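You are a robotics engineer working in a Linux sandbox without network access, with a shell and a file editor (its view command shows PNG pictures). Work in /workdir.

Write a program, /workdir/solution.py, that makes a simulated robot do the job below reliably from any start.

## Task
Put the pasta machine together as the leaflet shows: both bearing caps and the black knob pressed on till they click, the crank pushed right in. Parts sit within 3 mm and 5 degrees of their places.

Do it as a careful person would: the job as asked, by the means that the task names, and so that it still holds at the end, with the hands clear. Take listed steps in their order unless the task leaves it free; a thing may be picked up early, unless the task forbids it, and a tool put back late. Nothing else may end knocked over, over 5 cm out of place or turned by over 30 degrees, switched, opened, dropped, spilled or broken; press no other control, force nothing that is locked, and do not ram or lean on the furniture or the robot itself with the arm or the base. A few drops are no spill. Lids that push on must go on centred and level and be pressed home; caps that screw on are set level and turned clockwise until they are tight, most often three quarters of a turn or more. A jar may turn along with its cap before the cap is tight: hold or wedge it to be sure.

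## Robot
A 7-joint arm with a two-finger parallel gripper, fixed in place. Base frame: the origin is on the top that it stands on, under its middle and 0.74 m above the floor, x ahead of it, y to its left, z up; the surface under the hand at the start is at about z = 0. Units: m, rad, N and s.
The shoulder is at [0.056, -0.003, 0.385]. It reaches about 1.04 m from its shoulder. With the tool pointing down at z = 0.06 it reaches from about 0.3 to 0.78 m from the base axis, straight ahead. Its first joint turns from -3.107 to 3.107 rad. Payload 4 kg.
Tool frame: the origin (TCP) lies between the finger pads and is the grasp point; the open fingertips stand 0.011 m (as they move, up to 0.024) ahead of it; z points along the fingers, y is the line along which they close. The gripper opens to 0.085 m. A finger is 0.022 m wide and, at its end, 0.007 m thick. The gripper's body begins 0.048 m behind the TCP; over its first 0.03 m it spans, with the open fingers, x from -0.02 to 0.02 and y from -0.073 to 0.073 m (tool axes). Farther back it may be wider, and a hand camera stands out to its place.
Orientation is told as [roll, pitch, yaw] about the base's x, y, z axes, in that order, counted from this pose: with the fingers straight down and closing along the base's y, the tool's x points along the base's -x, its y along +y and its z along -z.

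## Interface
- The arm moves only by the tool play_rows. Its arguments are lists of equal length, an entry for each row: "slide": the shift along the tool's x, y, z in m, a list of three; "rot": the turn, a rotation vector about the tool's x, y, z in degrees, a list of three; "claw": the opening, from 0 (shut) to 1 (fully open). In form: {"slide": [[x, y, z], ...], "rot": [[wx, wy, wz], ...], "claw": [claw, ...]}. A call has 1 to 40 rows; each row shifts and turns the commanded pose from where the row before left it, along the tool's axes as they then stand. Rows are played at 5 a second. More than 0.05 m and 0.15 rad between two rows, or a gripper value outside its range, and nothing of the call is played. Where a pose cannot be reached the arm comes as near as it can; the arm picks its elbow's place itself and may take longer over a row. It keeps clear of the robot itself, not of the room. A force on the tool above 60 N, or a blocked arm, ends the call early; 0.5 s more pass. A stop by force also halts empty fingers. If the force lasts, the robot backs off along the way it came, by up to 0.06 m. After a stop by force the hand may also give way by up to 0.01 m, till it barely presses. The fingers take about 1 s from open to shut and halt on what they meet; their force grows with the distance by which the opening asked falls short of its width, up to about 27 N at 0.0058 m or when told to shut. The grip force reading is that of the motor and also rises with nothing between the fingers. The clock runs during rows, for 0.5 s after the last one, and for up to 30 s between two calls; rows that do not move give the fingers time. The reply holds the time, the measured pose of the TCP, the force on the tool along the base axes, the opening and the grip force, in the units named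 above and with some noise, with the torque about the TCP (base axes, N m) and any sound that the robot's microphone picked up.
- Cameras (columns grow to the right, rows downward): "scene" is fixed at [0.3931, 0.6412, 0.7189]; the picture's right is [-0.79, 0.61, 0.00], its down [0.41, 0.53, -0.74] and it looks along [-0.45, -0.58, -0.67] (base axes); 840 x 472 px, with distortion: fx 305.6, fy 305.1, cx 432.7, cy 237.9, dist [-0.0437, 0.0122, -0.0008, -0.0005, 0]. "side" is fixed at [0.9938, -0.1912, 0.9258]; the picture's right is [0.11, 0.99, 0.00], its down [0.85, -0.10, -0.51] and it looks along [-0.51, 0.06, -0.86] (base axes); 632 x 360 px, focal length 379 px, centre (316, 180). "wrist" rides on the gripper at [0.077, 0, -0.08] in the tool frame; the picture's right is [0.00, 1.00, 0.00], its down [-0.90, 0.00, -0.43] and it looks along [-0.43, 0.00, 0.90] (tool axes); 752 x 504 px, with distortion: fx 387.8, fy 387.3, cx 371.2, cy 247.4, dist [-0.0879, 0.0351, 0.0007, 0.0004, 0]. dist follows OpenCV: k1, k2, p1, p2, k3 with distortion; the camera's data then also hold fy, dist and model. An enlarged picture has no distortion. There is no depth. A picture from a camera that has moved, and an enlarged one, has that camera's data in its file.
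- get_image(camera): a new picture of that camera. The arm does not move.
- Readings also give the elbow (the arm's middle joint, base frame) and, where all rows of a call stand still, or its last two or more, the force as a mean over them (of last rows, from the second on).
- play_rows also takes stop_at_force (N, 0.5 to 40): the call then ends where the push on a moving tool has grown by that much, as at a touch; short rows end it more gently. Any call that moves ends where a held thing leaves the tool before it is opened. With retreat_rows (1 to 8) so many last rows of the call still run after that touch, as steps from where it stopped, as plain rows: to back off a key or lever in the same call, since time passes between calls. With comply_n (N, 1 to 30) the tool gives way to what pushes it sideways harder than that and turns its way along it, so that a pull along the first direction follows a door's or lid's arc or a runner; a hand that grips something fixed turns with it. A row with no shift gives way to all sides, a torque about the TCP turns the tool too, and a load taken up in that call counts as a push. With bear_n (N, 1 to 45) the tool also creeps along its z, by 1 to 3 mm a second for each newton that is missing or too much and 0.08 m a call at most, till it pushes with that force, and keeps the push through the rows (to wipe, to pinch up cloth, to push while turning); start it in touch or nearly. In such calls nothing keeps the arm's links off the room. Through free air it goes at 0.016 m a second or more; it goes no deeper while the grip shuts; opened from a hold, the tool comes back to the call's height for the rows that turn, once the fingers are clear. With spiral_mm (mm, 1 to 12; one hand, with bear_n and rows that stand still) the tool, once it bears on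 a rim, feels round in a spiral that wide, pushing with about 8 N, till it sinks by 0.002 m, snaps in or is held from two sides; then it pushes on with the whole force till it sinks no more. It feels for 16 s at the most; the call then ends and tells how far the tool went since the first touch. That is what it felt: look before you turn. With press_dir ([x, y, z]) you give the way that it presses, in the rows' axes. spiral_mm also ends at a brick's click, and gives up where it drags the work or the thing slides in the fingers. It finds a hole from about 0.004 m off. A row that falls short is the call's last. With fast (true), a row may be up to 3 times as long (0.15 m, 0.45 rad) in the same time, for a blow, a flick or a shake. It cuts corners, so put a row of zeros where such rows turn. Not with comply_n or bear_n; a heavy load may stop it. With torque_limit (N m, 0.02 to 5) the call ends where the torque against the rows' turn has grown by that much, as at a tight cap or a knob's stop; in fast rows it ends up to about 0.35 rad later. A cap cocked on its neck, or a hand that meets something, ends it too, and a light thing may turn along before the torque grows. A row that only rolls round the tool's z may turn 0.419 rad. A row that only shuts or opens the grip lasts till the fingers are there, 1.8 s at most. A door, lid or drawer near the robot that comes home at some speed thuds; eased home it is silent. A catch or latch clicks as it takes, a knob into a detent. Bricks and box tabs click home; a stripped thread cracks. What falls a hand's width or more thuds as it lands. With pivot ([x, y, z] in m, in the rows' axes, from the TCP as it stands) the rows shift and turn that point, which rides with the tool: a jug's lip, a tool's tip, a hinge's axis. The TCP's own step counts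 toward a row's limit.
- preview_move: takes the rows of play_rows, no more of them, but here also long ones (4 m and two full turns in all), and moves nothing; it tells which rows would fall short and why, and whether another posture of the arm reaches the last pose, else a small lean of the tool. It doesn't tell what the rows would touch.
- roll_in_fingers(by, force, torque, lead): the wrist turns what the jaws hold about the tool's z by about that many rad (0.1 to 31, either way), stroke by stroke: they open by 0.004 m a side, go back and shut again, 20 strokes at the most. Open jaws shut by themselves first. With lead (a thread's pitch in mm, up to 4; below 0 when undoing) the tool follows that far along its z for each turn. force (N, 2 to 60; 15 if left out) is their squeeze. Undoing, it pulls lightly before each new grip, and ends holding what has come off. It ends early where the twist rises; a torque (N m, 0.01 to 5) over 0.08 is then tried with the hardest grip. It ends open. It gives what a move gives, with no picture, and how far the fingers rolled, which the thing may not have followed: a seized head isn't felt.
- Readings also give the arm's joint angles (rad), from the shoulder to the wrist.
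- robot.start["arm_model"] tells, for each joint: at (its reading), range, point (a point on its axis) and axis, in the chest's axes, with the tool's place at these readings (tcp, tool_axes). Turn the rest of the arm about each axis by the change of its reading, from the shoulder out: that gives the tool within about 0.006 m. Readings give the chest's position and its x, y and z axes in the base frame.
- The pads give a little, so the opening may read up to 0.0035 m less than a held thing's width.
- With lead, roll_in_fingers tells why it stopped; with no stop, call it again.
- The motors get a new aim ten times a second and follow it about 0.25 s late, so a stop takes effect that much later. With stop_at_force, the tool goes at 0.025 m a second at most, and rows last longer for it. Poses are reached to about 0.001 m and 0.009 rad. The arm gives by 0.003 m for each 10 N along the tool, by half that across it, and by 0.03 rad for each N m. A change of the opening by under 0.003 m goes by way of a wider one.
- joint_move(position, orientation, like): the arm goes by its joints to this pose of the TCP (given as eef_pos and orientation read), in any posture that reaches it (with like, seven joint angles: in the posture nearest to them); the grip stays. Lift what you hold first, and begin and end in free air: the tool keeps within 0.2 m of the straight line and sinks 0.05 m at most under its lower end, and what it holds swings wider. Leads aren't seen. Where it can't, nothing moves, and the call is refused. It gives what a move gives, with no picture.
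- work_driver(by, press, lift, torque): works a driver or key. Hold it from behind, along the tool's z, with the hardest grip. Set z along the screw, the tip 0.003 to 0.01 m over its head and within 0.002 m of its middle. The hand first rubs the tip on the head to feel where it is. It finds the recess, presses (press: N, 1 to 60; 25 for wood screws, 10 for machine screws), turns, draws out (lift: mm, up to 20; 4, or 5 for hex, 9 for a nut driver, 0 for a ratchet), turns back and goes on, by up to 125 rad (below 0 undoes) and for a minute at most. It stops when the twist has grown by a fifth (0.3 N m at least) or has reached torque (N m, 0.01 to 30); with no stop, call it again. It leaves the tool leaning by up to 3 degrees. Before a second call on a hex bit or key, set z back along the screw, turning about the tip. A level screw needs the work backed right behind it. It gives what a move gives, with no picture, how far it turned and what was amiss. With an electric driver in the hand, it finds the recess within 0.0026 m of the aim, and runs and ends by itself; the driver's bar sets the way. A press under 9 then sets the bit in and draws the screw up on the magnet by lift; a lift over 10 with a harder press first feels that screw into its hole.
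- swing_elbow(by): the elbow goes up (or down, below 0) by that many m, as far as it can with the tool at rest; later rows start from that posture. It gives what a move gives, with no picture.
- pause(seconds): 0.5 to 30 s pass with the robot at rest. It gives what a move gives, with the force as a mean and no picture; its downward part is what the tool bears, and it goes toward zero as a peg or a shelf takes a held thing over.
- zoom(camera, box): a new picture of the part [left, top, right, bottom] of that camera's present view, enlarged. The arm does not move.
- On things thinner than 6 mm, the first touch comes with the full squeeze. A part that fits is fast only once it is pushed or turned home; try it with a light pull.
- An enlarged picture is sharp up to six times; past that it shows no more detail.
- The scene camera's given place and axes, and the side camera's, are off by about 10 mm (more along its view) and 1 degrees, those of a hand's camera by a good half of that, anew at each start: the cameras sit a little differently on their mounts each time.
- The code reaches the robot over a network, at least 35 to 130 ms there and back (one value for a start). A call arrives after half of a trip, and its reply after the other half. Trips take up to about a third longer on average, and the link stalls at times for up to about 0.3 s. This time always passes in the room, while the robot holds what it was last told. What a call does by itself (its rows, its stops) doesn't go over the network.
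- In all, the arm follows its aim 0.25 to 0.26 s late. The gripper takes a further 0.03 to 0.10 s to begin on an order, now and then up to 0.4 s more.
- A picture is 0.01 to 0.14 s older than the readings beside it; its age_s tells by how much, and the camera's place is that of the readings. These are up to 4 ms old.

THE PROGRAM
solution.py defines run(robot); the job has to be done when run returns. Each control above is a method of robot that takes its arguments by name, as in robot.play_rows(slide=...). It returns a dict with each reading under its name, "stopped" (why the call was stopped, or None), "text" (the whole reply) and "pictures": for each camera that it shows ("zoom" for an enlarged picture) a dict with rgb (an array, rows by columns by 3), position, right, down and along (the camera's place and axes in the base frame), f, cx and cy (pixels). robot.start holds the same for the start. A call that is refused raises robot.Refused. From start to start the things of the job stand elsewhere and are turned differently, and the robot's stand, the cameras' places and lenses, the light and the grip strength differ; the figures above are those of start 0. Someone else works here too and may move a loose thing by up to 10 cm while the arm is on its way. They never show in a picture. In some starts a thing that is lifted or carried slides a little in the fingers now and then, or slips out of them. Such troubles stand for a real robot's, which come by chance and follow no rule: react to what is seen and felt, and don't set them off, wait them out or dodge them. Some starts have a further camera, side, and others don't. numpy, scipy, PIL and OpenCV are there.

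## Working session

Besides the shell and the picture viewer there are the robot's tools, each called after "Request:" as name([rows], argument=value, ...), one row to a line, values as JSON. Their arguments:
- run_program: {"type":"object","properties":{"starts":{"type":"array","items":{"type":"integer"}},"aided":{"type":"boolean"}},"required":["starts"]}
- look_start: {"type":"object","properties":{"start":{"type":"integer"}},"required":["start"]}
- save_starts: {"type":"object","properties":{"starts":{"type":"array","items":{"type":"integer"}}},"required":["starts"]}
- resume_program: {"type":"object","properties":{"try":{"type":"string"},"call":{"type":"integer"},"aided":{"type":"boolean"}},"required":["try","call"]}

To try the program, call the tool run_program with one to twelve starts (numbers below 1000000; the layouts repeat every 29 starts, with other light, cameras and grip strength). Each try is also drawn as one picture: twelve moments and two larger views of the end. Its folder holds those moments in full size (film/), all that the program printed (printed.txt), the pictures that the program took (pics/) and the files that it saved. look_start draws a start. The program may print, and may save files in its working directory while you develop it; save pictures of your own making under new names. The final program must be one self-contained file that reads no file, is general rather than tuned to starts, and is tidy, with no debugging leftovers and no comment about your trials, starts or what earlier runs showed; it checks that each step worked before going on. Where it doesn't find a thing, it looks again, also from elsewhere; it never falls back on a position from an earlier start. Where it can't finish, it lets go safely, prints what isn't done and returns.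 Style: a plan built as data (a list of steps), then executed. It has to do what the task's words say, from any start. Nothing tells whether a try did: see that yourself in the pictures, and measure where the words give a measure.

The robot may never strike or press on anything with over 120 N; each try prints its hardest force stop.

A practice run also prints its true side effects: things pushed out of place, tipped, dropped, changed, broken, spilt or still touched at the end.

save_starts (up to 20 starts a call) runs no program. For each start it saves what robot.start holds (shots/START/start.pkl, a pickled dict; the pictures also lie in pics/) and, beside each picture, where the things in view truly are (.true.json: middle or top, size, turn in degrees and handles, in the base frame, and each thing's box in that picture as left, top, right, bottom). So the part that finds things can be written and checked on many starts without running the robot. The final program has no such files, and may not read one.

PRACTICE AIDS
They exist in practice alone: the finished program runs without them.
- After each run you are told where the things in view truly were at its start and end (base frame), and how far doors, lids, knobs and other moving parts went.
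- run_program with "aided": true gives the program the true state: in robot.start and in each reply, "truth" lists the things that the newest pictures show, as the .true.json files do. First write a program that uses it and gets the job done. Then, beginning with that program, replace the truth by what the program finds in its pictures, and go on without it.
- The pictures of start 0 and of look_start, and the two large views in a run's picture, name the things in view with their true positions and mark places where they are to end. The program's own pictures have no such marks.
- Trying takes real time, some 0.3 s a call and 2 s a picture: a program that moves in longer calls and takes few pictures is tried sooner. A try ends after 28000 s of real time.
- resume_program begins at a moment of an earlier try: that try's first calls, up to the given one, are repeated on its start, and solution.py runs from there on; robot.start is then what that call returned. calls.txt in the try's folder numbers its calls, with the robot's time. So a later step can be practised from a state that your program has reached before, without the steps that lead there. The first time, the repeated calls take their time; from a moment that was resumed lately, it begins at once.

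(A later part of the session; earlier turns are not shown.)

```bash
cd /workdir && ls -la . src dev tmp && wc -l src/* dev/* && cat build.sh && cat src/10_head.py src/20_shapes.py
```

```text
.:
total 96
drwxr-xr-x 10 agent agent  4096 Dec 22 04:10 .
drwxr-xr-x 22 root  root   4096 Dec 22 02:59 ..
drwxr-xr-x  2 agent agent  4096 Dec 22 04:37 __pycache__
-rwxr-xr-x  1 agent agent   179 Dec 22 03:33 build.sh
drwxr-xr-x  2 agent agent  4096 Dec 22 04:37 dev
-rw-r--r--  1 agent agent     0 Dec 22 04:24 log.txt
drwxr-xr-x  2 agent agent  4096 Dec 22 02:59 pics
drwxr-xr-x 25 agent agent  4096 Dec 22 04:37 runs
drwxr-xr-x 31 agent agent  4096 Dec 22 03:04 shots
-rw-r--r--  1 agent agent 50940 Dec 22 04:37 solution.py
drwxr-xr-x  2 agent agent  4096 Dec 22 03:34 src
drwxr-xr-x  3 agent agent  4096 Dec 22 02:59 start0
drwxr-xr-x  2 agent agent  4096 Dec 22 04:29 tmp

dev:
total 76
drwxr-xr-x  2 agent agent 4096 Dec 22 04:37 .
drwxr-xr-x 10 agent agent 4096 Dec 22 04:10 ..
-rw-r--r--  1 agent agent 2922 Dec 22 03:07 base.py
-rw-r--r--  1 agent agent 4211 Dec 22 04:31 dbg.py
-rw-r--r--  1 agent agent  981 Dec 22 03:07 e1.py
-rw-r--r--  1 agent agent 2395 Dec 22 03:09 e2.py
-rw-r--r--  1 agent agent 1725 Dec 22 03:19 e3.py
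-rw-r--r--  1 agent agent 4937 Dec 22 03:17 fitshape.py
-rw-r--r--  1 agent agent 4358 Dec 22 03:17 geo.py
-rw-r--r--  1 agent agent   61 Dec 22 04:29 o.py
-rw-r--r--  1 agent agent  445 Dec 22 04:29 r.py
-rw-r--r--  1 agent agent 4781 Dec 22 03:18 shapes.py
-rw-r--r--  1 agent agent 1446 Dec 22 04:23 t1.py
-rw-r--r--  1 agent agent 1355 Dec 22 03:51 t2.py
-rw-r--r--  1 agent agent  777 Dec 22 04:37 x1.py

src:
total 64
drwxr-xr-x  2 agent agent  4096 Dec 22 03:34 .
drwxr-xr-x 10 agent agent  4096 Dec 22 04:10 ..
-rw-r--r--  1 agent agent  1947 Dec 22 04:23 10_head.py
-rw-r--r--  1 agent agent 10594 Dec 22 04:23 20_shapes.py
-rw-r--r--  1 agent agent  9960 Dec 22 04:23 30_vision.py
-rw-r--r--  1 agent agent  5564 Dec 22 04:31 40_arm.py
-rw-r--r--  1 agent agent  3618 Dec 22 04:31 60_plan.py
-rw-r--r--  1 agent agent 14269 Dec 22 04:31 70_job.py

tmp:
total 71276
drwxr-xr-x  2 agent agent     4096 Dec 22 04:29 .
drwxr-xr-x 10 agent agent     4096 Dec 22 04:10 ..
-rw-r--r--  1 agent agent  1377967 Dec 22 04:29 a.png
-rw-r--r--  1 agent agent   695355 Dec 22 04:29 b.png
-rw-r--r--  1 agent agent      396 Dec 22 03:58 b1.py
-rw-r--r--  1 agent agent     2101 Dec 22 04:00 b2.py
-rw-r--r--  1 agent agent     5181 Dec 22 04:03 ba.py
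-rw-r--r--  1 agent agent  2317718 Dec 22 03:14 c.png
-rw-r--r--  1 agent agent      705 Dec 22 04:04 c1.py
-rw-r--r--  1 agent agent      353 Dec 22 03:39 c2.py
-rw-r--r--  1 agent agent      266 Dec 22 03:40 c3.py
-rw-r--r--  1 agent agent      911 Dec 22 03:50 c4.py
-rw-r--r--  1 agent agent     1156 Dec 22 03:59 cal012.pkl
-rw-r--r--  1 agent agent  2045011 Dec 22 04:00 cap_shape.png
-rw-r--r--  1 agent agent  1836796 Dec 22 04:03 crank_shape.png
-rw-r--r--  1 agent agent      522 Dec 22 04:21 d1.py
-rw-r--r--  1 agent agent      455 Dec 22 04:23 d2.py
-rw-r--r--  1 agent agent      524 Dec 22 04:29 d3.py
-rw-r--r--  1 agent agent      660 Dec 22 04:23 ed.py
-rw-r--r--  1 agent agent     1857 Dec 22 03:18 err.py
-rw-r--r--  1 agent agent     1471 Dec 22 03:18 fitparts.py
-rw-r--r--  1 agent agent      951 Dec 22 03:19 fitparts2.py
-rw-r--r--  1 agent agent     4328 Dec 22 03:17 frame_fit.pkl
-rw-r--r--  1 agent agent     4202 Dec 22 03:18 frame_fit2.pkl
-rw-r--r--  1 agent agent     2569 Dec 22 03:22 hand.py
-rw-r--r--  1 agent agent      196 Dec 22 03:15 he0.pkl
-rw-r--r--  1 agent agent  3265673 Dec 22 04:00 hopper_shape.png
-rw-r--r--  1 agent agent  1697765 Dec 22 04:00 knob_shape.png
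-rw-r--r--  1 agent agent     1046 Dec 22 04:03 l1.txt
-rw-r--r--  1 agent agent     1447 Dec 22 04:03 l2.txt
-rw-r--r--  1 agent agent      908 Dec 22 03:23 lay.py
-rw-r--r--  1 agent agent  2667631 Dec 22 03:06 leaf.png
-rw-r--r--  1 agent agent      627 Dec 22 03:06 leaf.py
-rw-r--r--  1 agent agent  2721460 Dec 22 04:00 lid_shape.png
-rw-r--r--  1 agent agent        0 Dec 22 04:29 log.txt
-rw-r--r--  1 agent agent  4387334 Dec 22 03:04 m0.png
-rw-r--r--  1 agent agent  4027278 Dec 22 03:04 m15.png
-rw-r--r--  1 agent agent      694 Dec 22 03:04 mont.py
-rw-r--r--  1 agent agent  3276251 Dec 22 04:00 noodle_shape.png
-rw-r--r--  1 agent agent   842264 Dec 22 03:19 o_cap.png
-rw-r--r--  1 agent agent   766968 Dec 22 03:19 o_crank.png
-rw-r--r--  1 agent agent   814850 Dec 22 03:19 o_hopper.png
-rw-r--r--  1 agent agent   744797 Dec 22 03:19 o_knob.png
-rw-r--r--  1 agent agent   896148 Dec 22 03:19 o_lid.png
-rw-r--r--  1 agent agent   888818 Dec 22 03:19 o_noodle.png
-rw-r--r--  1 agent agent   833175 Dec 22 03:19 o_roller.png
-rw-r--r--  1 agent agent   720578 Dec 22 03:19 o_scraper.png
-rw-r--r--  1 agent agent   832653 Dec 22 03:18 o_tray.png
-rw-r--r--  1 agent agent     1367 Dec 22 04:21 off.py
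-rw-r--r--  1 agent agent  2570591 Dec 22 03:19 p0.png
-rw-r--r--  1 agent agent  2369414 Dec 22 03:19 p1.png
-rw-r--r--  1 agent agent  2407653 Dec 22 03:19 p2.png
-rw-r--r--  1 agent agent     2494 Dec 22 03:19 parts_fit.pkl
-rw-r--r--  1 agent agent     2483 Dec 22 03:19 parts_fit2.pkl
-rw-r--r--  1 agent agent  2624142 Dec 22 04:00 roller_shape.png
-rw-r--r--  1 agent agent  2525403 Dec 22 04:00 scraper_shape.png
-rw-r--r--  1 agent agent      335 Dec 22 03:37 sh.py
-rw-r--r--  1 agent agent      499 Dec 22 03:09 sheet.py
-rw-r--r--  1 agent agent 19757206 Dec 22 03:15 sift.pkl
-rw-r--r--  1 agent agent  2871896 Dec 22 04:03 tray_shape.png
-rw-r--r--  1 agent agent     2561 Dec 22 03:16 tri.py
-rw-r--r--  1 agent agent     1222 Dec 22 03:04 truth.py
-rw-r--r--  1 agent agent      394 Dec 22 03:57 v1.py
   75 src/10_head.py
  212 src/20_shapes.py
  173 src/30_vision.py
  132 src/40_arm.py
   59 src/60_plan.py
  293 src/70_job.py
   57 dev/base.py
   62 dev/dbg.py
   17 dev/e1.py
   36 dev/e2.py
   32 dev/e3.py
   73 dev/fitshape.py
   82 dev/geo.py
    1 dev/o.py
    8 dev/r.py
   75 dev/shapes.py
   28 dev/t1.py
   25 dev/t2.py
   12 dev/x1.py
 1452 total
#!/bin/bash
cd /workdir/src
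cat [1-7]*.py > /workdir/solution.py
for f in "$@"; do cat /workdir/dev/$f.py >> /workdir/solution.py; done
python3 -m py_compile /workdir/solution.py
"""Puts the pasta machine together in the order of its leaflet.

Things are found by matching models of their edges to the hand camera's pictures.
Poses are 4 x 4 matrices in metres; the models' dimensions are written in millimetres.
"""
import functools
import itertools
from dataclasses import dataclass

import cv2
import numpy as np
from numpy.linalg import inv, norm
from scipy.ndimage import convolve1d
from scipy.spatial import ConvexHull
from scipy.spatial.transform import Rotation

MM = 1e-3
X, Y, Z = 0, 1, 2
UP = np.array([0.0, 0.0, 1.0])


class Trouble(Exception):
    """Something did not go as planned."""


# ---------------------------------------------------------------- poses

def pose(place=(0, 0, 0), axes=np.eye(3)):
    T = np.eye(4)
    T[:3, :3], T[:3, 3] = axes, place
    return T


def shift(x=0.0, y=0.0, z=0.0):
    return pose(np.array([x, y, z]) * MM)


def turn(axis, degrees):
    return pose(axes=Rotation.from_rotvec(np.eye(3)[axis] * np.radians(degrees)).as_matrix())


def from_vector(v):
    """The pose with this shift and rotation vector, or a stack of such poses."""
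    T = np.zeros((*v.shape[:-1], 4, 4))
    T[..., :3, :3], T[..., :3, 3], T[..., 3, 3] = Rotation.from_rotvec(v[..., 3:]).as_matrix(), v[..., :3], 1
    return T


def to_vector(T):
    return np.r_[T[:3, 3], Rotation.from_matrix(T[:3, :3]).as_rotvec()]


def carry(T, points):
    return points @ T[:3, :3].T + T[:3, 3]


def apart(A, B):
    """Distance in mm and angle in degrees between two poses."""
    v = to_vector(inv(A) @ B)
    return norm(v[:3]) / MM, np.degrees(norm(v[3:]))


def between(A, B, share):
    v = to_vector(inv(A) @ B)
    return A @ from_vector(v * share)


def spread(x, y, z, roll, pitch, yaw):
    """Standard deviations of a pose, given in mm and degrees."""
    return np.r_[np.array([x, y, z]) * MM, np.radians([roll, pitch, yaw])]


def wrap(angle):
    return (angle + np.pi) % (2 * np.pi) - np.pi


# ---------------------------------------------------------------- shapes

def box(x0, x1, y0, y1, z0, z1, rounding=0.0):
    corners = np.array(list(itertools.product((x0, x1), (y0, y1), (z0, z1))), float)
    if not rounding:
        return corners
    fan = np.array([c for c in itertools.product(range(5), repeat=3) if sum(c) == 4], float)
    fan /= norm(fan, axis=1)[:, None]
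    side = np.sign(corners - corners.mean(0))
    return (corners[:, None] + rounding * side[:, None] * (fan - 1)).reshape(-1, 3)


def ring(axis, a, b, at, radius):
    t = np.linspace(0, 2 * np.pi, 24, endpoint=False)
    return np.insert(np.c_[a + radius * np.cos(t), b + radius * np.sin(t)], axis, at, axis=1)


def rod(axis, a, b, *profile):
    return np.vstack([ring(axis, a, b, at, radius) for at, radius in profile])


def both_ends(*solids):
    return [solid * [side, 1, 1] for solid in solids for side in (-1, 1)]


def both_sides(*solids):
    return [solid * [1, side, 1] for solid in solids for side in (-1, 1)]


def skin(solids, step=8.0):
    """Points over convex solids, for checking clearances."""
    points = []
    for solid in solids:
        corners = solid[::1 + len(solid) // 17]
        points += [np.linspace(a, b, int(norm(b - a) / step) + 2) for a, b in itertools.combinations(corners, 2)]
    points = np.vstack([*solids, *points])
    return points[np.unique(np.round(points / (step / 2)), axis=0, return_index=True)[1]] * MM


class Shape:
    """Convex solids, and outlines drawn on their faces, with all their edges."""

    def __init__(self, solids, outlines=(), creased=True):
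        self.planes, edges = [], []
        for index, points in enumerate(solids):
            hull = ConvexHull(points * MM)
            faces = hull.equations
            self.planes.append(faces[np.unique(faces.round(5), axis=0, return_index=True)[1]])
            for f, neighbours in enumerate(hull.neighbors):
                for corner, g in enumerate(neighbours):
                    if g > f and faces[f, :3] @ faces[g, :3] < 0.9999:
                        ends = hull.points[np.delete(hull.simplices[f], corner)]
                        edges.append((*ends, faces[f], faces[g], index))
        for points, normal in outlines:
            face = np.r_[normal, -points[0] @ normal * MM]
            edges += [(a * MM, b * MM, face, face, -1) for a, b in zip(points, np.roll(points, 1, 0))]
        self.start, self.end, self.left, self.right, self.owner = map(np.array, zip(*edges))
        self.sharp = creased & (np.sum(self.left[:, :3] * self.right[:, :3], 1) < 0.8) | (self.owner < 0)
        self.skin = skin(solids)
        self.boxes = np.array([[points.min(0), points.max(0)] for points in solids]) * MM
        self.corners = box(*np.c_[self.boxes[:, 0].min(0), self.boxes[:, 1].max(0)].ravel())

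    def hides(self, eye, points, owner=None):
        """Which of the points the shape hides from the eye, all in the shape's own axes."""
        rays = points - eye
        end = 1 - 0.4 * MM / norm(rays, axis=1)
        hidden = np.zeros(len(points), bool)
        for index, (planes, limits) in enumerate(zip(self.planes, self.boxes)):
            with np.errstate(divide='ignore', invalid='ignore'):
                slab = (limits[:, None] - eye) / rays
                near = np.flatnonzero(slab.min(0).max(1) < np.minimum(slab.max(0).min(1), end))
                if owner is not None:
                    near = near[owner[near] != index]
                slope = rays[near] @ planes[:, :3].T
                cut = -(planes @ np.r_[eye, 1] + 1e-5) / slope
            enter = np.where(slope < 0, cut, 0).max(1)
            leave = np.where(slope >= 0, cut, np.inf).min(1)
            hidden[near] |= enter < np.minimum(leave, end[near])
        return hidden

    def visible_edges(self, eye, step):
        """Points along the edges that the eye sees, their directions, and which are contours."""
        left, right = self.left @ np.r_[eye, 1] > 0, self.right @ np.r_[eye, 1] > 0
        seen = np.flatnonzero((left ^ right) | (left & right & self.sharp))
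        lengths = norm(self.end[seen] - self.start[seen], axis=1)
        total = np.cumsum(lengths)
        at = np.arange(step / 2, total[-1], step)
        i = np.searchsorted(total, at)
        edge = seen[i]
        along = (self.end[edge] - self.start[edge]) / lengths[i, None]
        points = self.end[edge] - along * (total[i] - at)[:, None]
        free = ~self.hides(eye, points, self.owner[edge])
        return points[free], along[free], (left ^ right)[edge][free]

    def distance(self, points, limit):
        """About how near the points come to the shape, up to `limit`."""
        points = points[np.all((points > self.corners[0] - limit) & (points < self.corners[-1] + limit), 1)]
        for planes, (low, high) in zip(self.planes, self.boxes):
            outside = np.maximum(low - points, points - high)
            to_box = norm(np.maximum(outside, 0), axis=1) + np.minimum(outside.max(1), 0)
            near = to_box < limit
            if near.any():
                limit = min(limit, np.maximum(to_box[near], (points[near] @ planes[:, :3].T + planes[:, 3]).max(1)).min())
        return limit


def frame_shape():
    """The origin is on the table between the cheeks; +x is the crank's side and -y the front."""
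    solids = [box(-104.8, 104.8, -99.6, 59.6, 0, 10.1, 2.1), box(-142.7, -100.4, -21.8, 21.8, 50, 94.6, 4),
              rod(Z, -125, 0, (94.6, 3.9), (105, 3.9), (106.6, 3.1)),
              rod(X, -13.5, 95, (100.9, 13), (124.3, 13), (125, 11.8))]
    solids += both_sides(box(-59.6, 59.6, 29.1, 32.9, 9, 11.8, 1.3))
    solids += both_ends(box(76.3, 92, -35.8, 35.8, 10.1, 65.9), box(76.3, 92, -8.1, 8.1, 65.9, 114.7),
                        *both_sides(box(76.3, 92, 18.9, 35.8, 65.9, 114.7)),
                        box(91.9, 100.9, -37.6, 37.6, 9.9, 114.7, 2.7),
                        box(79.5, 98.8, -83.8, -35.8, 52.9, 65),
                        rod(Z, 89, -72, (65, 3.9), (80.7, 3.9), (82.9, 2.8)))
    label = np.array([[-44.9, -93, 10.1], [44.9, -93, 10.1], [44.9, -77.2, 10.1], [-44.9, -77.2, 10.1]])
    return Shape(solids, [(label, UP), (ring(X, -13.5, 95, 125, 5.2), np.eye(3)[X])])


def tray_shape():
    def level(z, radius):
        corner = ring(Z, 0, 0, z, radius)[:7] + [68.3, 22.5, 0]
        return np.vstack([corner, corner[::-1] * [-1, 1, 1], corner * [-1, -1, 1], corner[::-1] * [1, -1, 1]])
    body = np.vstack([level(0, 2.4), level(0.9, 4.3), level(2.8, 5.3), level(18.7, 5.3), level(19.7, 4.7)])
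    return Shape([body], [(level(19.7, 2.9), UP)])


def scraper_shape():
    blade = np.vstack([box(-74, 74, -8, 8, 0, 10), box(-74, 74, -2.4, 2.4, 0, 16.4)])
    block = np.vstack([box(76.6, 90.8, -4.8, 4.8, 1.5, 23.9), box(76.6, 90.8, -3.4, 3.4, 0, 1.5)])
    return Shape([blade, box(-76.6, 76.6, -4.5, 4.5, 1.5, 13.8), *both_ends(block)])


def roller_shape():
    return Shape([rod(X, 0, 0, (-74.6, 12.5), (74.6, 12.5)),
                  *both_ends(rod(X, 0, 0, (74.6, 4.9), (88.9, 4.9), (90.8, 3.9)))])


def cap_shape():
    leg = np.vstack([box(-7, 7, 8.8, 18.2, 2.9, 13.9), box(-7, 7, 10, 16.9, 0, 2.9)])
    return Shape([box(-7.6, 7.6, -26.8, 26.8, 13.9, 29.9, 1.3), *both_sides(leg),
                  rod(Z, 0, 0, (29.9, 3.8), (39.8, 3.8), (41.9, 2.6))])


def hopper_shape():
    slope = ((17.9, 0), (26.9, 45.9))
    side = np.array([[x, y - wall, z] for x in (-69.1, 69.1) for y, z in slope for wall in (0, 2.7)])
    end = np.array([[x, y * s, z] for x in (69.1, 71.9) for y, z in slope for s in (-1, 1)])
    holes = [(hole, UP) for hole in both_ends(ring(Z, 84.1, 0, 23.7, 4.5))]
    return Shape([*both_sides(side), *both_ends(end, box(71.9, 95, -12, 12, 18.2, 23.7))], holes)


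def lid_shape():
    return Shape([box(-72.8, 72.8, -27.7, 27.7, 7.2, 10.4), box(-67.5, 67.5, -20.6, 20.6, 0, 7.2),
                  rod(Z, 0, 0, (10.4, 7.7), (17.2, 7.7)),
                  rod(Z, 0, 0, (17.2, 7.7), (19.6, 10.9), (30.6, 10.9), (32, 10.2))])


def noodle_shape():
    holes = [(hole, UP) for hole in both_ends(ring(Z, 88.9, 0, 32.5, 4.6))]
    return Shape([box(-66.5, 66.5, -21.3, 21.3, 0, 35.8), *both_sides(box(-67, 67, 21.3, 24, 0, 44.5)),
                  *both_ends(box(66.5, 74.8, -23.7, 23.7, 0, 50.6, 2.8), box(74.8, 99.8, -10.9, 10.9, 25, 32.5))], holes)


def crank_shape():
    """The tip is at the origin, the shaft lies along +x and the arm along +y."""
    def bend(x, y, start):
        angles = np.linspace(start, start + 90, 5)
        return np.vstack([carry(pose((x, y, 0)) @ turn(Z, angle), ring(Y, 5.2, 0, 0, 4.9)) for angle in angles])
    return Shape([rod(X, 0, 0, (0, 3.9), (0.9, 4.9), (54, 4.9)), rod(Y, 55.8, 0, (2, 4.9), (66, 4.9)),
                  rod(X, 67.9, 0, (58, 4.9), (69, 4.9)), bend(50.6, 5.2, -90), bend(61, 62.7, 90),
                  rod(X, 67.9, 0, (68.4, 7.8), (101.6, 11), (124.2, 9.1), (125.6, 7.8))], creased=False)


def knob_shape():
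    return Shape([rod(Z, 0, 0, (0, 16), (18.4, 16), (19.6, 15.3))])


def leaflet_shape():
    """A card that leans back on a prop; the origin is the middle of its foot."""
    return Shape([np.array([[x, y, z] for x in (-210, 210) for y, z in ((0, 0), (130, 265), (193, 0))])])


def stand_shape():
    """The robot's own foot, plate and pole."""
    return Shape([box(-96, 118, -134, 218, 66, 98), rod(Z, 0, 40, (0, 110), (66, 110)),
                  rod(Z, 60, 0, (98, 50), (440, 50)), rod(Z, -56, 178, (98, 32), (1200, 32))])


def finger_reach(gap):
    """How far the fingertips stand ahead of the TCP at this opening; both in mm."""
    return min(24.0, np.sqrt(57 ** 2 - (gap / 2 - 5) ** 2) - 32)


def hand_solids(gap):
    """The fingers with their linkage, the hand's body, its camera and the wrist, in tool axes."""
    def slab(half_width, *outline):
        return np.array([[x, y, z] for x in (-half_width, half_width) for y, z in outline])
    y, tip = gap / 2, finger_reach(gap)
    finger = slab(11, (y, tip), (y + 7, tip), (y + 13, tip - 30), (y + 13, tip - 38), (y, tip - 38))
    knuckle = slab(14, (y, tip - 38), (y + 15, tip - 34), (y + 32, tip - 48), (y + 32, tip - 57))
    outer = slab(17, (y + 19, tip - 51), (y + 32, tip - 51), (69, tip - 97), (55, tip - 106))
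    inner = slab(19.5, (y + 2, tip - 42), (y + 13, tip - 42), (19, -78), (7, -78))
    return [*both_sides(finger, knuckle, outer, inner), box(-30, 30, -40, 40, -110, -63),
            box(-60, -30, -21, 21, -122, -76), box(66, 100, -18, 18, -110, -74),
            box(40, 92, -46, 46, -172, -140), rod(Z, 0, 0, (-350, 47), (-110, 45))]
```

```bash
cd /workdir && cat src/30_vision.py
```

```text
# ---------------------------------------------------------------- matching shapes to pictures

CAMERA_AT = np.array([77, 0, -80]) * MM


class Picture:
    """A picture with its camera. For the hand's camera, `mount` corrects the stated pose."""

    def __init__(self, data, tool=None, gap=85, mount=np.eye(4)):
        u, _, v = np.linalg.svd(np.array([data['right'], data['down'], data['along']]).T)
        self.stated = pose(data['position'] if tool is None else carry(tool, CAMERA_AT), u @ v)
        self.pose = self.stated @ mount
        self.focal = np.array([data['f'], data.get('fy', data['f'])])
        self.centre = np.array([data['cx'], data['cy']]) - 0.5
        self.distortion = data.get('dist', np.zeros(5))
        self.rgb = np.asarray(data['rgb'])
        self.size = np.array(self.rgb.shape[1::-1])
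        self.tones = cv2.GaussianBlur(np.sqrt(self.rgb.astype(np.float32) * 255), (0, 0), 0.8)
        self.free = np.zeros(self.rgb.shape[:2], np.uint8)
        self.free[3:-3, 3:-3] = 1
        self.maps = {}
        for solid in hand_solids(gap)[:8] if tool is not None else ():
            self.blank(carry(tool, solid * MM))

    @property
    def eye(self):
        return self.pose[:3, 3]

    def project(self, points):
        q = (points - self.eye) @ self.pose[:3, :3]
        x, y = np.moveaxis(q[..., :2] / np.maximum(q[..., 2:], MM), -1, 0)
        k1, k2, p1, p2, k3 = self.distortion
        r = np.minimum(x * x + y * y, 2.5)
        gain = 1 + r * (k1 + r * (k2 + r * k3))
        bent = np.stack([x * gain + 2 * p1 * x * y + p2 * (r + 2 * x * x),
                         y * gain + 2 * p2 * x * y + p1 * (r + 2 * y * y)], -1)
        return np.clip(bent * self.focal + self.centre, -5000, 5000)

    def blank(self, corners):
        """Leaves out the part of the picture that a convex solid covers."""
        outline = cv2.convexHull(self.project(corners).astype(np.int32))
        cv2.fillConvexPoly(self.free, outline, 0)
        cv2.polylines(self.free, [outline], True, 0, 13)

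    def lookup(self, image, pixels, *layer):
        u = np.clip(np.rint(pixels).astype(int), 0, self.size - 1)
        return image[(*layer, u[..., 1], u[..., 0])]

    def edge_maps(self, slack):
        """For eight directions, how clear an edge runs within `slack` pixels of each pixel."""
        if not self.maps:
            tones = cv2.GaussianBlur(self.tones, (0, 0), 0.7)
            dx, dy = cv2.Sobel(tones, -1, 1, 0) / 4, cv2.Sobel(tones, -1, 0, 1) / 4
            xx, xy, yy = (dx * dx).sum(2), (dx * dy).sum(2), (dy * dy).sum(2)
            strength = np.sqrt(xx + yy)
            strength = np.maximum(strength - 0.7 * cv2.blur(strength, (9, 9)) - 1, 0)
            clear, heading = strength / (strength + 5) * self.free, 0.5 * np.arctan2(2 * xy, xx - yy)
            self.maps[0] = np.array([clear * np.exp(-6 * np.sin(heading - k * np.pi / 8) ** 2) for k in range(8)])
        if slack not in self.maps:
            disc = cv2.getStructuringElement(cv2.MORPH_ELLIPSE, (2 * slack + 1,) * 2)
            self.maps[slack] = np.array([cv2.blur(cv2.dilate(layer, disc), (slack | 1,) * 2) for layer in self.maps[0]])
        return self.maps[slack]

    def edges_across(self, pixels, normals, reach):
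        """Clearness and exact offset of the edges met at each half pixel along the normals."""
        steps = np.arange(-reach - 1, reach + 1.01, 0.5)
        profile = 0
        for side in (-2, -1, 0, 1, 2):
            line = pixels + side * normals[:, ::-1] * [-1, 1]
            at = (line[:, None] + steps[:, None] * normals[:, None]).astype(np.float32)
            profile = profile + cv2.remap(self.tones, at, None, cv2.INTER_LINEAR, borderMode=cv2.BORDER_REPLICATE) / 5
        slope = norm(profile[:, 2:] - profile[:, :-2], axis=2)
        before, here, after = slope[:, :-2], slope[:, 1:-1], slope[:, 2:]
        strength = np.where((here >= before) & (here > after), here, 0) ** 2
        beside = 0.25 * (before - after) / np.minimum(before - 2 * here + after, -1e-6)
        return strength / (strength + 6 ** 2), steps[2:-2] + np.clip(beside, -0.25, 0.25)


def outline_in(picture, shape, T, others, step):
    """The shape's edge points that are in plain view, in base axes."""
    points, along, contour = shape.visible_edges(carry(inv(T), picture.eye), step)
    points, along = carry(T, points), along @ T[:3, :3].T
    seen = picture.lookup(picture.free, picture.project(points)) > 0
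    for other, where in others:
        back = inv(where)
        seen[seen] = ~other.hides(carry(back, picture.eye), carry(back, points[seen]))
    if seen.sum() < 10:
        raise Trouble('it is out of sight')
    return points[seen], along[seen], contour[seen]


class Match:
    """The edges that a picture shows within `reach` pixels of where a shape's edges should be."""

    def __init__(self, picture, shape, T, others, reach):
        scale = picture.focal[0] / norm(picture.eye - carry(T, shape.corners.mean(0)))
        self.points, along, contour = outline_in(picture, shape, T, others, 5 / scale)
        self.worth = np.where(contour, 1, 0.4)
        pixels = picture.project(self.points)
        gradient = np.stack([picture.project(self.points + 1e-5 * axis) - pixels for axis in np.eye(3)], 2) / 1e-5
        tangent = np.einsum('nij,nj->ni', gradient, along)
        normal = tangent[:, ::-1] * [-1, 1] / (norm(tangent, axis=1)[:, None] + 1e-9)
        self.pull = np.einsum('ni,nij->nj', normal, gradient)
        self.clear, self.offsets = picture.edges_across(pixels, normal, reach)
        hit = ((self.clear > 0.2) & (np.abs(self.offsets) < max(1.2, 0.5 * MM * scale))).any(1)
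        self.support = np.average(hit, weights=self.worth)

    def rows(self, axes):
        """How far each edge point moves in the picture as the shape shifts along and turns about these axes."""
        return np.c_[self.pull @ axes[:3, :3], np.cross(self.points - axes[:3, 3], self.pull) @ axes[:3, :3]]


def align(matches, rows, doubt, state, trials, blurs):
    """The step that best lays the edge points on edges, reached from each of the trial steps."""
    clear, offsets, worth = (np.concatenate([getattr(m, key) for m in matches]) for key in ('clear', 'offsets', 'worth'))
    point, middle = np.arange(len(rows)), clear.shape[1] // 2
    for blur in blurs:
        kernel = np.exp(-0.5 * (np.arange(-6 * int(blur + 1), 6 * int(blur + 1) + 1) / (2 * blur)) ** 2)
        mass, moment = (convolve1d(a, kernel, axis=1, mode='constant') for a in (clear, clear * offsets))
        for _ in range(5):
            at = np.clip(np.rint(2 * trials @ rows.T).astype(int) + middle, 0, 2 * middle)
            found = mass[point, at] + 1e-9
            weight = worth * found / (found + 0.3) / (1 + blur) ** 2
            normal = (rows.T * weight[:, None]) @ rows + np.diag(doubt ** -2.0)
            pull = (weight * moment[point, at] / found) @ rows - state / doubt ** 2
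            trials = np.linalg.solve(normal, pull[..., None])[..., 0]
    fitness = np.log(found + 0.3) @ worth - 2 * np.sum(((state + trials) / doubt) ** 2, 1)
    return trials[np.argmax(fitness)]


def refine(pictures, shape, T, others, axes, doubt, wide=True):
    """Moves the pose, within `doubt` about the given axes, till the edges match. Gives pose and support."""
    random, change = np.random.default_rng(0), np.eye(4)
    rounds = [(40, 80, 1.0, (4, 2.5, 1.5)), (14, 30, 0.3, (2.5, 1.5, 1))] if wide else []
    for reach, count, share, blurs in rounds + [(6, 1, 0, (1.5, 1)), (4, 1, 0, (1, 0.7))]:
        matches = [Match(picture, shape, axes @ change @ inv(axes) @ T, others, reach) for picture in pictures]
        trials = random.normal(size=(count, 6)) * doubt * share
        trials[0] = 0
        rows = np.vstack([match.rows(axes) for match in matches])
        change = from_vector(align(matches, rows, doubt, to_vector(change), trials, blurs)) @ change
    return axes @ change @ inv(axes) @ T, np.mean([match.support for match in matches])


def score_poses(picture, slack, outline, changes):
    """How well the outline lies on edges, give or take `slack` pixels, after each change of pose."""
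    points, along, contour = outline
    ends = np.vstack([points, points + along * MM]) @ changes[:, :3, :3].transpose(0, 2, 1) + changes[:, None, :3, 3]
    pixels, ahead = np.split(picture.project(ends), 2, axis=1)
    du, dv = np.moveaxis(ahead - pixels, -1, 0)
    direction = np.rint(np.arctan2(du, -dv) * 8 / np.pi).astype(int) % 8
    weight = np.where(contour, 1, 0.4) * np.maximum(picture.lookup(picture.free, pixels), 0.5)
    return (picture.lookup(picture.edge_maps(slack), pixels, direction) * weight).sum(1) / weight.sum(1)


def calibrate(pictures, shape, T, mount):
    """Finds the pose of a shape on the table and the hand camera's true mount from several views."""
    poses = [refine([picture], shape, T, (), T, spread(7, 7, 7, 0.7, 0.7, 1.2))[0] for picture in pictures]
    doubt = np.r_[spread(20, 20, 0.1, 0.01, 0.01, 5), spread(5, 5, 8, 0.6, 0.6, 0.6)]
    for _ in range(4):
        matches = [Match(picture, shape, own, (), 5) for picture, own in zip(pictures, poses)]
        rows = np.vstack([np.c_[match.rows(T), -match.rows(picture.pose)] for picture, match in zip(pictures, matches)])
        state = np.r_[T[2, 3] * UP, np.cross(UP, -T[2, :3]), to_vector(mount)]
        if poses[0] is T:
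            step = align(matches, rows, doubt, state, np.zeros((1, 12)), (1.5, 1, 0.7))
        else:
            offsets = np.concatenate([match.rows(T) @ to_vector(inv(T) @ own) for match, own in zip(matches, poses)])
            step = np.linalg.solve(rows.T @ rows + np.diag(doubt ** -2.0), rows.T @ offsets - state / doubt ** 2)
        T, mount = T @ from_vector(step[:6]), mount @ from_vector(step[6:])
        poses = [T] * len(pictures)
        for picture in pictures:
            picture.pose = picture.stated @ mount
    return T, mount, min(match.support for match in matches)
```

```bash
cd /workdir && cat src/40_arm.py src/60_plan.py
```

```text
# ---------------------------------------------------------------- the arm

SHOULDER = np.array([0.06, 0.0, 0.385])
UPPER_ARM, FOREARM, WRIST_TO_TCP = 0.4208, 0.3143, 0.3095
WRIST_RANGE = (0.256, 0.722)
STRAIGHT_WRIST = 0.2
JOINT_RANGE = np.array([[-2.6, 2.6], [-0.45, 2.0], [0.1, 2.5], [-1.9, 1.9], [-STRAIGHT_WRIST, 1.95], [-2.95, 2.95]])
TOOL_DOWN = turn(X, 180)


def wrist_of(T):
    return T[:3, 3] - WRIST_TO_TCP * T[:3, 2]


def joints_for(T):
    """The six joint angles that reach a tool pose with the elbow straight up."""
    x, y, z = wrist_of(T) - SHOULDER
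    span = np.clip(norm([x, y, z]), 0.2, UPPER_ARM + FOREARM - 1e-4)
    elbow = np.arccos((span ** 2 - UPPER_ARM ** 2 - FOREARM ** 2) / (2 * UPPER_ARM * FOREARM))
    lean = np.arctan2(np.hypot(x, y), z) - np.arctan2(FOREARM * np.sin(elbow), UPPER_ARM + FOREARM * np.cos(elbow))
    heading = np.arctan2(y, x)
    W = Rotation.from_euler('ZY', [heading, lean + elbow]).as_matrix().T @ T[:3, :3]
    twist, bend, roll = np.arctan2(W[1, 2], W[0, 2]), np.arccos(np.clip(W[2, 2], -1, 1)), np.arctan2(-W[2, 1], W[2, 0])
    if bend < STRAIGHT_WRIST and abs(twist) > np.pi / 2:
        twist, bend, roll = wrap(twist + np.pi), -bend, wrap(roll + np.pi)
    return np.array([heading, lean, elbow, twist, bend, roll])


def tool_at(joints):
    heading, lean, elbow, twist, bend, roll = np.degrees(joints)
    return (pose(SHOULDER) @ turn(Z, heading) @ turn(Y, lean) @ pose(UP * UPPER_ARM) @ turn(Y, elbow)
            @ pose(UP * FOREARM) @ turn(Z, twist) @ turn(Y, bend) @ turn(Z, roll + 180) @ pose(UP * WRIST_TO_TCP))


def reachable(T):
    joints = joints_for(T)
    twist, bend, roll = joints[3:]
    return (WRIST_RANGE[0] <= norm(wrist_of(T) - SHOULDER) <= WRIST_RANGE[1]
            and np.all((JOINT_RANGE[:, 0] <= joints) & (joints <= JOINT_RANGE[:, 1]))
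            and (bend > STRAIGHT_WRIST or abs(twist + roll) < JOINT_RANGE[5, 1]))


def within_reach(T):
    return reachable(T) and reachable(pose(UP * 0.05) @ T)


def strain(T):
    """How awkward the wrist's posture is."""
    twist, bend, roll = joints_for(T)[3:]
    return abs(roll) / 3 + (max(0, abs(twist) - 1) if bend > STRAIGHT_WRIST else 0.8 + 2 * (STRAIGHT_WRIST - bend))


def raised(T, height):
    """The pose lifted to at least this height, and drawn in or pushed out to stay within reach."""
    T = pose(UP * max(0.0, height - T[2, 3])) @ T
    x, y, z = wrist_of(T) - SHOULDER
    near, far = np.sqrt(np.maximum(np.square(WRIST_RANGE) - z * z, 0.04))
    return pose(np.array([x, y, 0]) * (np.clip(np.hypot(x, y), near + 1e-4, far - 1e-4) / np.hypot(x, y) - 1)) @ T


def straight(A, B, step=20.0, angle=6.0):
    """Poses from A to B along a line, at most `step` mm and `angle` degrees apart."""
    distance, turned = apart(A, B)
    count = int(np.ceil(max(distance / step, turned / angle, 1e-6)))
    return [between(A, B, (i + 1) / count) for i in range(count)]


def swung(A, B):
    """Poses from A to B as the joints turn evenly, easing in and out."""
    a, b = joints_for(A), joints_for(B)
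    coarse = [tool_at(a + (b - a) * share) for share in np.linspace(0, 1, 9)]
    length = np.sum([apart(p, q) for p, q in zip(coarse, coarse[1:])], 0)
    count = int(max(length[0] / 26, length[1] / 5, np.abs(b - a).max() / 0.1)) + 2
    shares = np.linspace(0, 1, count + 1)[1:-1]
    return [tool_at(a + (b - a) * (s - 0.08 * np.sin(2 * np.pi * s))) for s in shares] + [B]


class Arm:
    """Plays poses as rows and keeps track of the pose that was last commanded."""

    def __init__(self, robot):
        self.robot = robot
        self.read(robot.start)
        self.aim = self.tool
        self.claw = min(1.0, self.gap / 85)

    def read(self, reply):
        self.reply = reply
        self.tool = pose(reply['eef_pos'], Rotation.from_euler('xyz', reply['orientation']).as_matrix()) @ turn(Y, 180)
        self.gap = reply['finger_gap'] / MM
        self.force = np.array(reply['contact_force'])

    def play(self, path, **options):
        """Follows the poses. Tells whether the arm was stopped on the way."""
        poses = []
        for T in path:
            poses += straight(poses[-1] if poses else self.aim, T, 45, 8)
        for first in range(0, len(poses), 40):
            part = poses[first:first + 40]
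            steps = np.array([to_vector(inv(a) @ b) for a, b in zip([self.aim, *part], part)])
            self.read(self.robot.play_rows(slide=steps[:, :3].tolist(), rot=np.degrees(steps[:, 3:]).tolist(),
                                           claw=[self.claw] * len(part), **options))
            self.aim = part[-1]
            if self.reply['stopped']:
                self.aim = self.tool
                return True
        return False

    def go(self, path):
        if self.play(path):
            raise Trouble('the arm was stopped: ' + str(self.reply['stopped']))

    def settle(self, T, tolerance=0.5, tries=4):
        """Goes to a pose close by and nudges the tool till it is there."""
        self.go(straight(self.aim, T, 8, 3))
        for _ in range(tries):
            distance, angle = apart(self.tool, T)
            if distance < tolerance and angle < 0.6 * tolerance:
                break
            self.aim = between(self.aim, self.tool, 0.7)
            self.go([T])

    def fingers(self, gap):
        self.claw = float(np.clip(gap / 85, 0, 1))
        self.play([self.aim])

    def raise_elbow(self):
        if abs(self.reply['joint angles'][2]) > 0.4:
            self.read(self.robot.swing_elbow(by=0.3))
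            self.aim = self.tool


# ---------------------------------------------------------------- the plan

@dataclass(frozen=True, eq=False)
class Kind:
    """A sort of part: how it looks, how it lies ready, and how the fingers hold it."""
    name: str
    shape: Shape
    colour: str
    width: float                   # between the pads, mm
    hold: tuple                    # middle of the patch that the pads press on, mm
    depth: float                   # how far below that the fingertips may go, mm
    tilt: float = 15               # the tilt of the hand that shows the held part best, degrees
    headings: tuple = (0, 180)     # on which sides of the part the camera may stand, degrees
    offsets: tuple = (0,)          # other holds along the part, mm
    ready: np.ndarray = None       # how it lies on the table
    twins: tuple = (0, 180)        # turns about its z that leave it looking the same, degrees


@dataclass(frozen=True, eq=False)
class Step:
    title: str
    kind: Kind
    seat: np.ndarray               # the part's place in the frame's axes
    gates: tuple                   # how far from there it enters narrow places, mm
    slack: float = 8               # how far the fingers open there, mm
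    leans: tuple = (np.eye(4),)    # how it may be held against that place when the fingers let go
    way: tuple = (0, 0, 1)         # the side that it comes from
    press: tuple = None            # finger gap and height for pressing it home, mm


ALL_ROUND = tuple(range(0, 360, 30))
TRAY = Kind('crumb tray', tray_shape(), 'green', 56, (0, 0, 15), 7, offsets=(0, 6, 12))
SCRAPER = Kind('scraper', scraper_shape(), 'cream', 16, (0, 0, 6), 4.5, tilt=5, offsets=(5,))
ROLLER = Kind('steel roller', roller_shape(), 'steel', 25, (0, 0, 0), 8, tilt=10, ready=shift(z=20.2))
CAP = Kind('bearing cap', cap_shape(), 'black', 54, (0, 0, 23), 6.5, tilt=0)
HOPPER = Kind('hopper', hopper_shape(), 'cream', 54, (0, 0, 45), 18)
LID = Kind('hopper lid', lid_shape(), 'orange', 21.8, (0, 0, 25), 12, tilt=10)
NOODLE = Kind('noodle attachment', noodle_shape(), 'steel', 48, (0, 0, 37), 8)
CRANK = Kind('crank', crank_shape(), 'steel', 10, (35, 0, 0), 5.5, tilt=0,
             ready=shift(z=5.1) @ turn(Y, -4.8) @ turn(X, -2.4), twins=(0,))
KNOB = Kind('gap knob', knob_shape(), 'black', 32, (0, 0, 12), 7, tilt=0, headings=ALL_ROUND, twins=ALL_ROUND)

ON_PIN_TIPS = shift(z=27 + 12) @ turn(X, 19) @ shift(z=-27)
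PLAN = [
    Step('crumb tray between the rails', TRAY, shift(0, 0, 10.1), (105, 3)),
    Step('rear scraper into its slots', SCRAPER, shift(0, 13.5, 65.9), (49,), slack=6),
    Step('front scraper into its slots', SCRAPER, shift(0, -13.5, 65.9), (49,), slack=4),
    Step('rear roller into its slots', ROLLER, shift(0, 13.5, 95), (32,), slack=6),
    Step('front roller into its slots', ROLLER, shift(0, -13.5, 95), (32,), slack=5, leans=(turn(X, 48), turn(X, 55))),
    Step('left bearing cap on till it clicks', CAP, shift(-84.1, 0, 101.5), (13,), press=(30, 30)),
    Step('right bearing cap on till it clicks', CAP, shift(84.1, 0, 101.5), (13,), press=(30, 30)),
    Step('hopper onto the pins of the caps', HOPPER, shift(0, 0, 113.2), (12,)),
    Step('lid onto the hopper', LID, shift(0, 0, 151.9), (7,)),
    Step('noodle attachment onto the front pins', NOODLE, shift(0, -72, 40), (6,), slack=6, leans=(ON_PIN_TIPS,)),
    Step('crank right into its socket', CRANK, shift(100.5, -13.5, 95) @ turn(X, -90), (16,),
         leans=tuple(shift(x=8.5) @ turn(X, angle) for angle in (45, 60, 75, 90)), way=(1, 0, 0)),
    Step('knob on till it clicks', KNOB, shift(-125, 0, 94.6), (12,), press=(0, 19.6)),
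]
```

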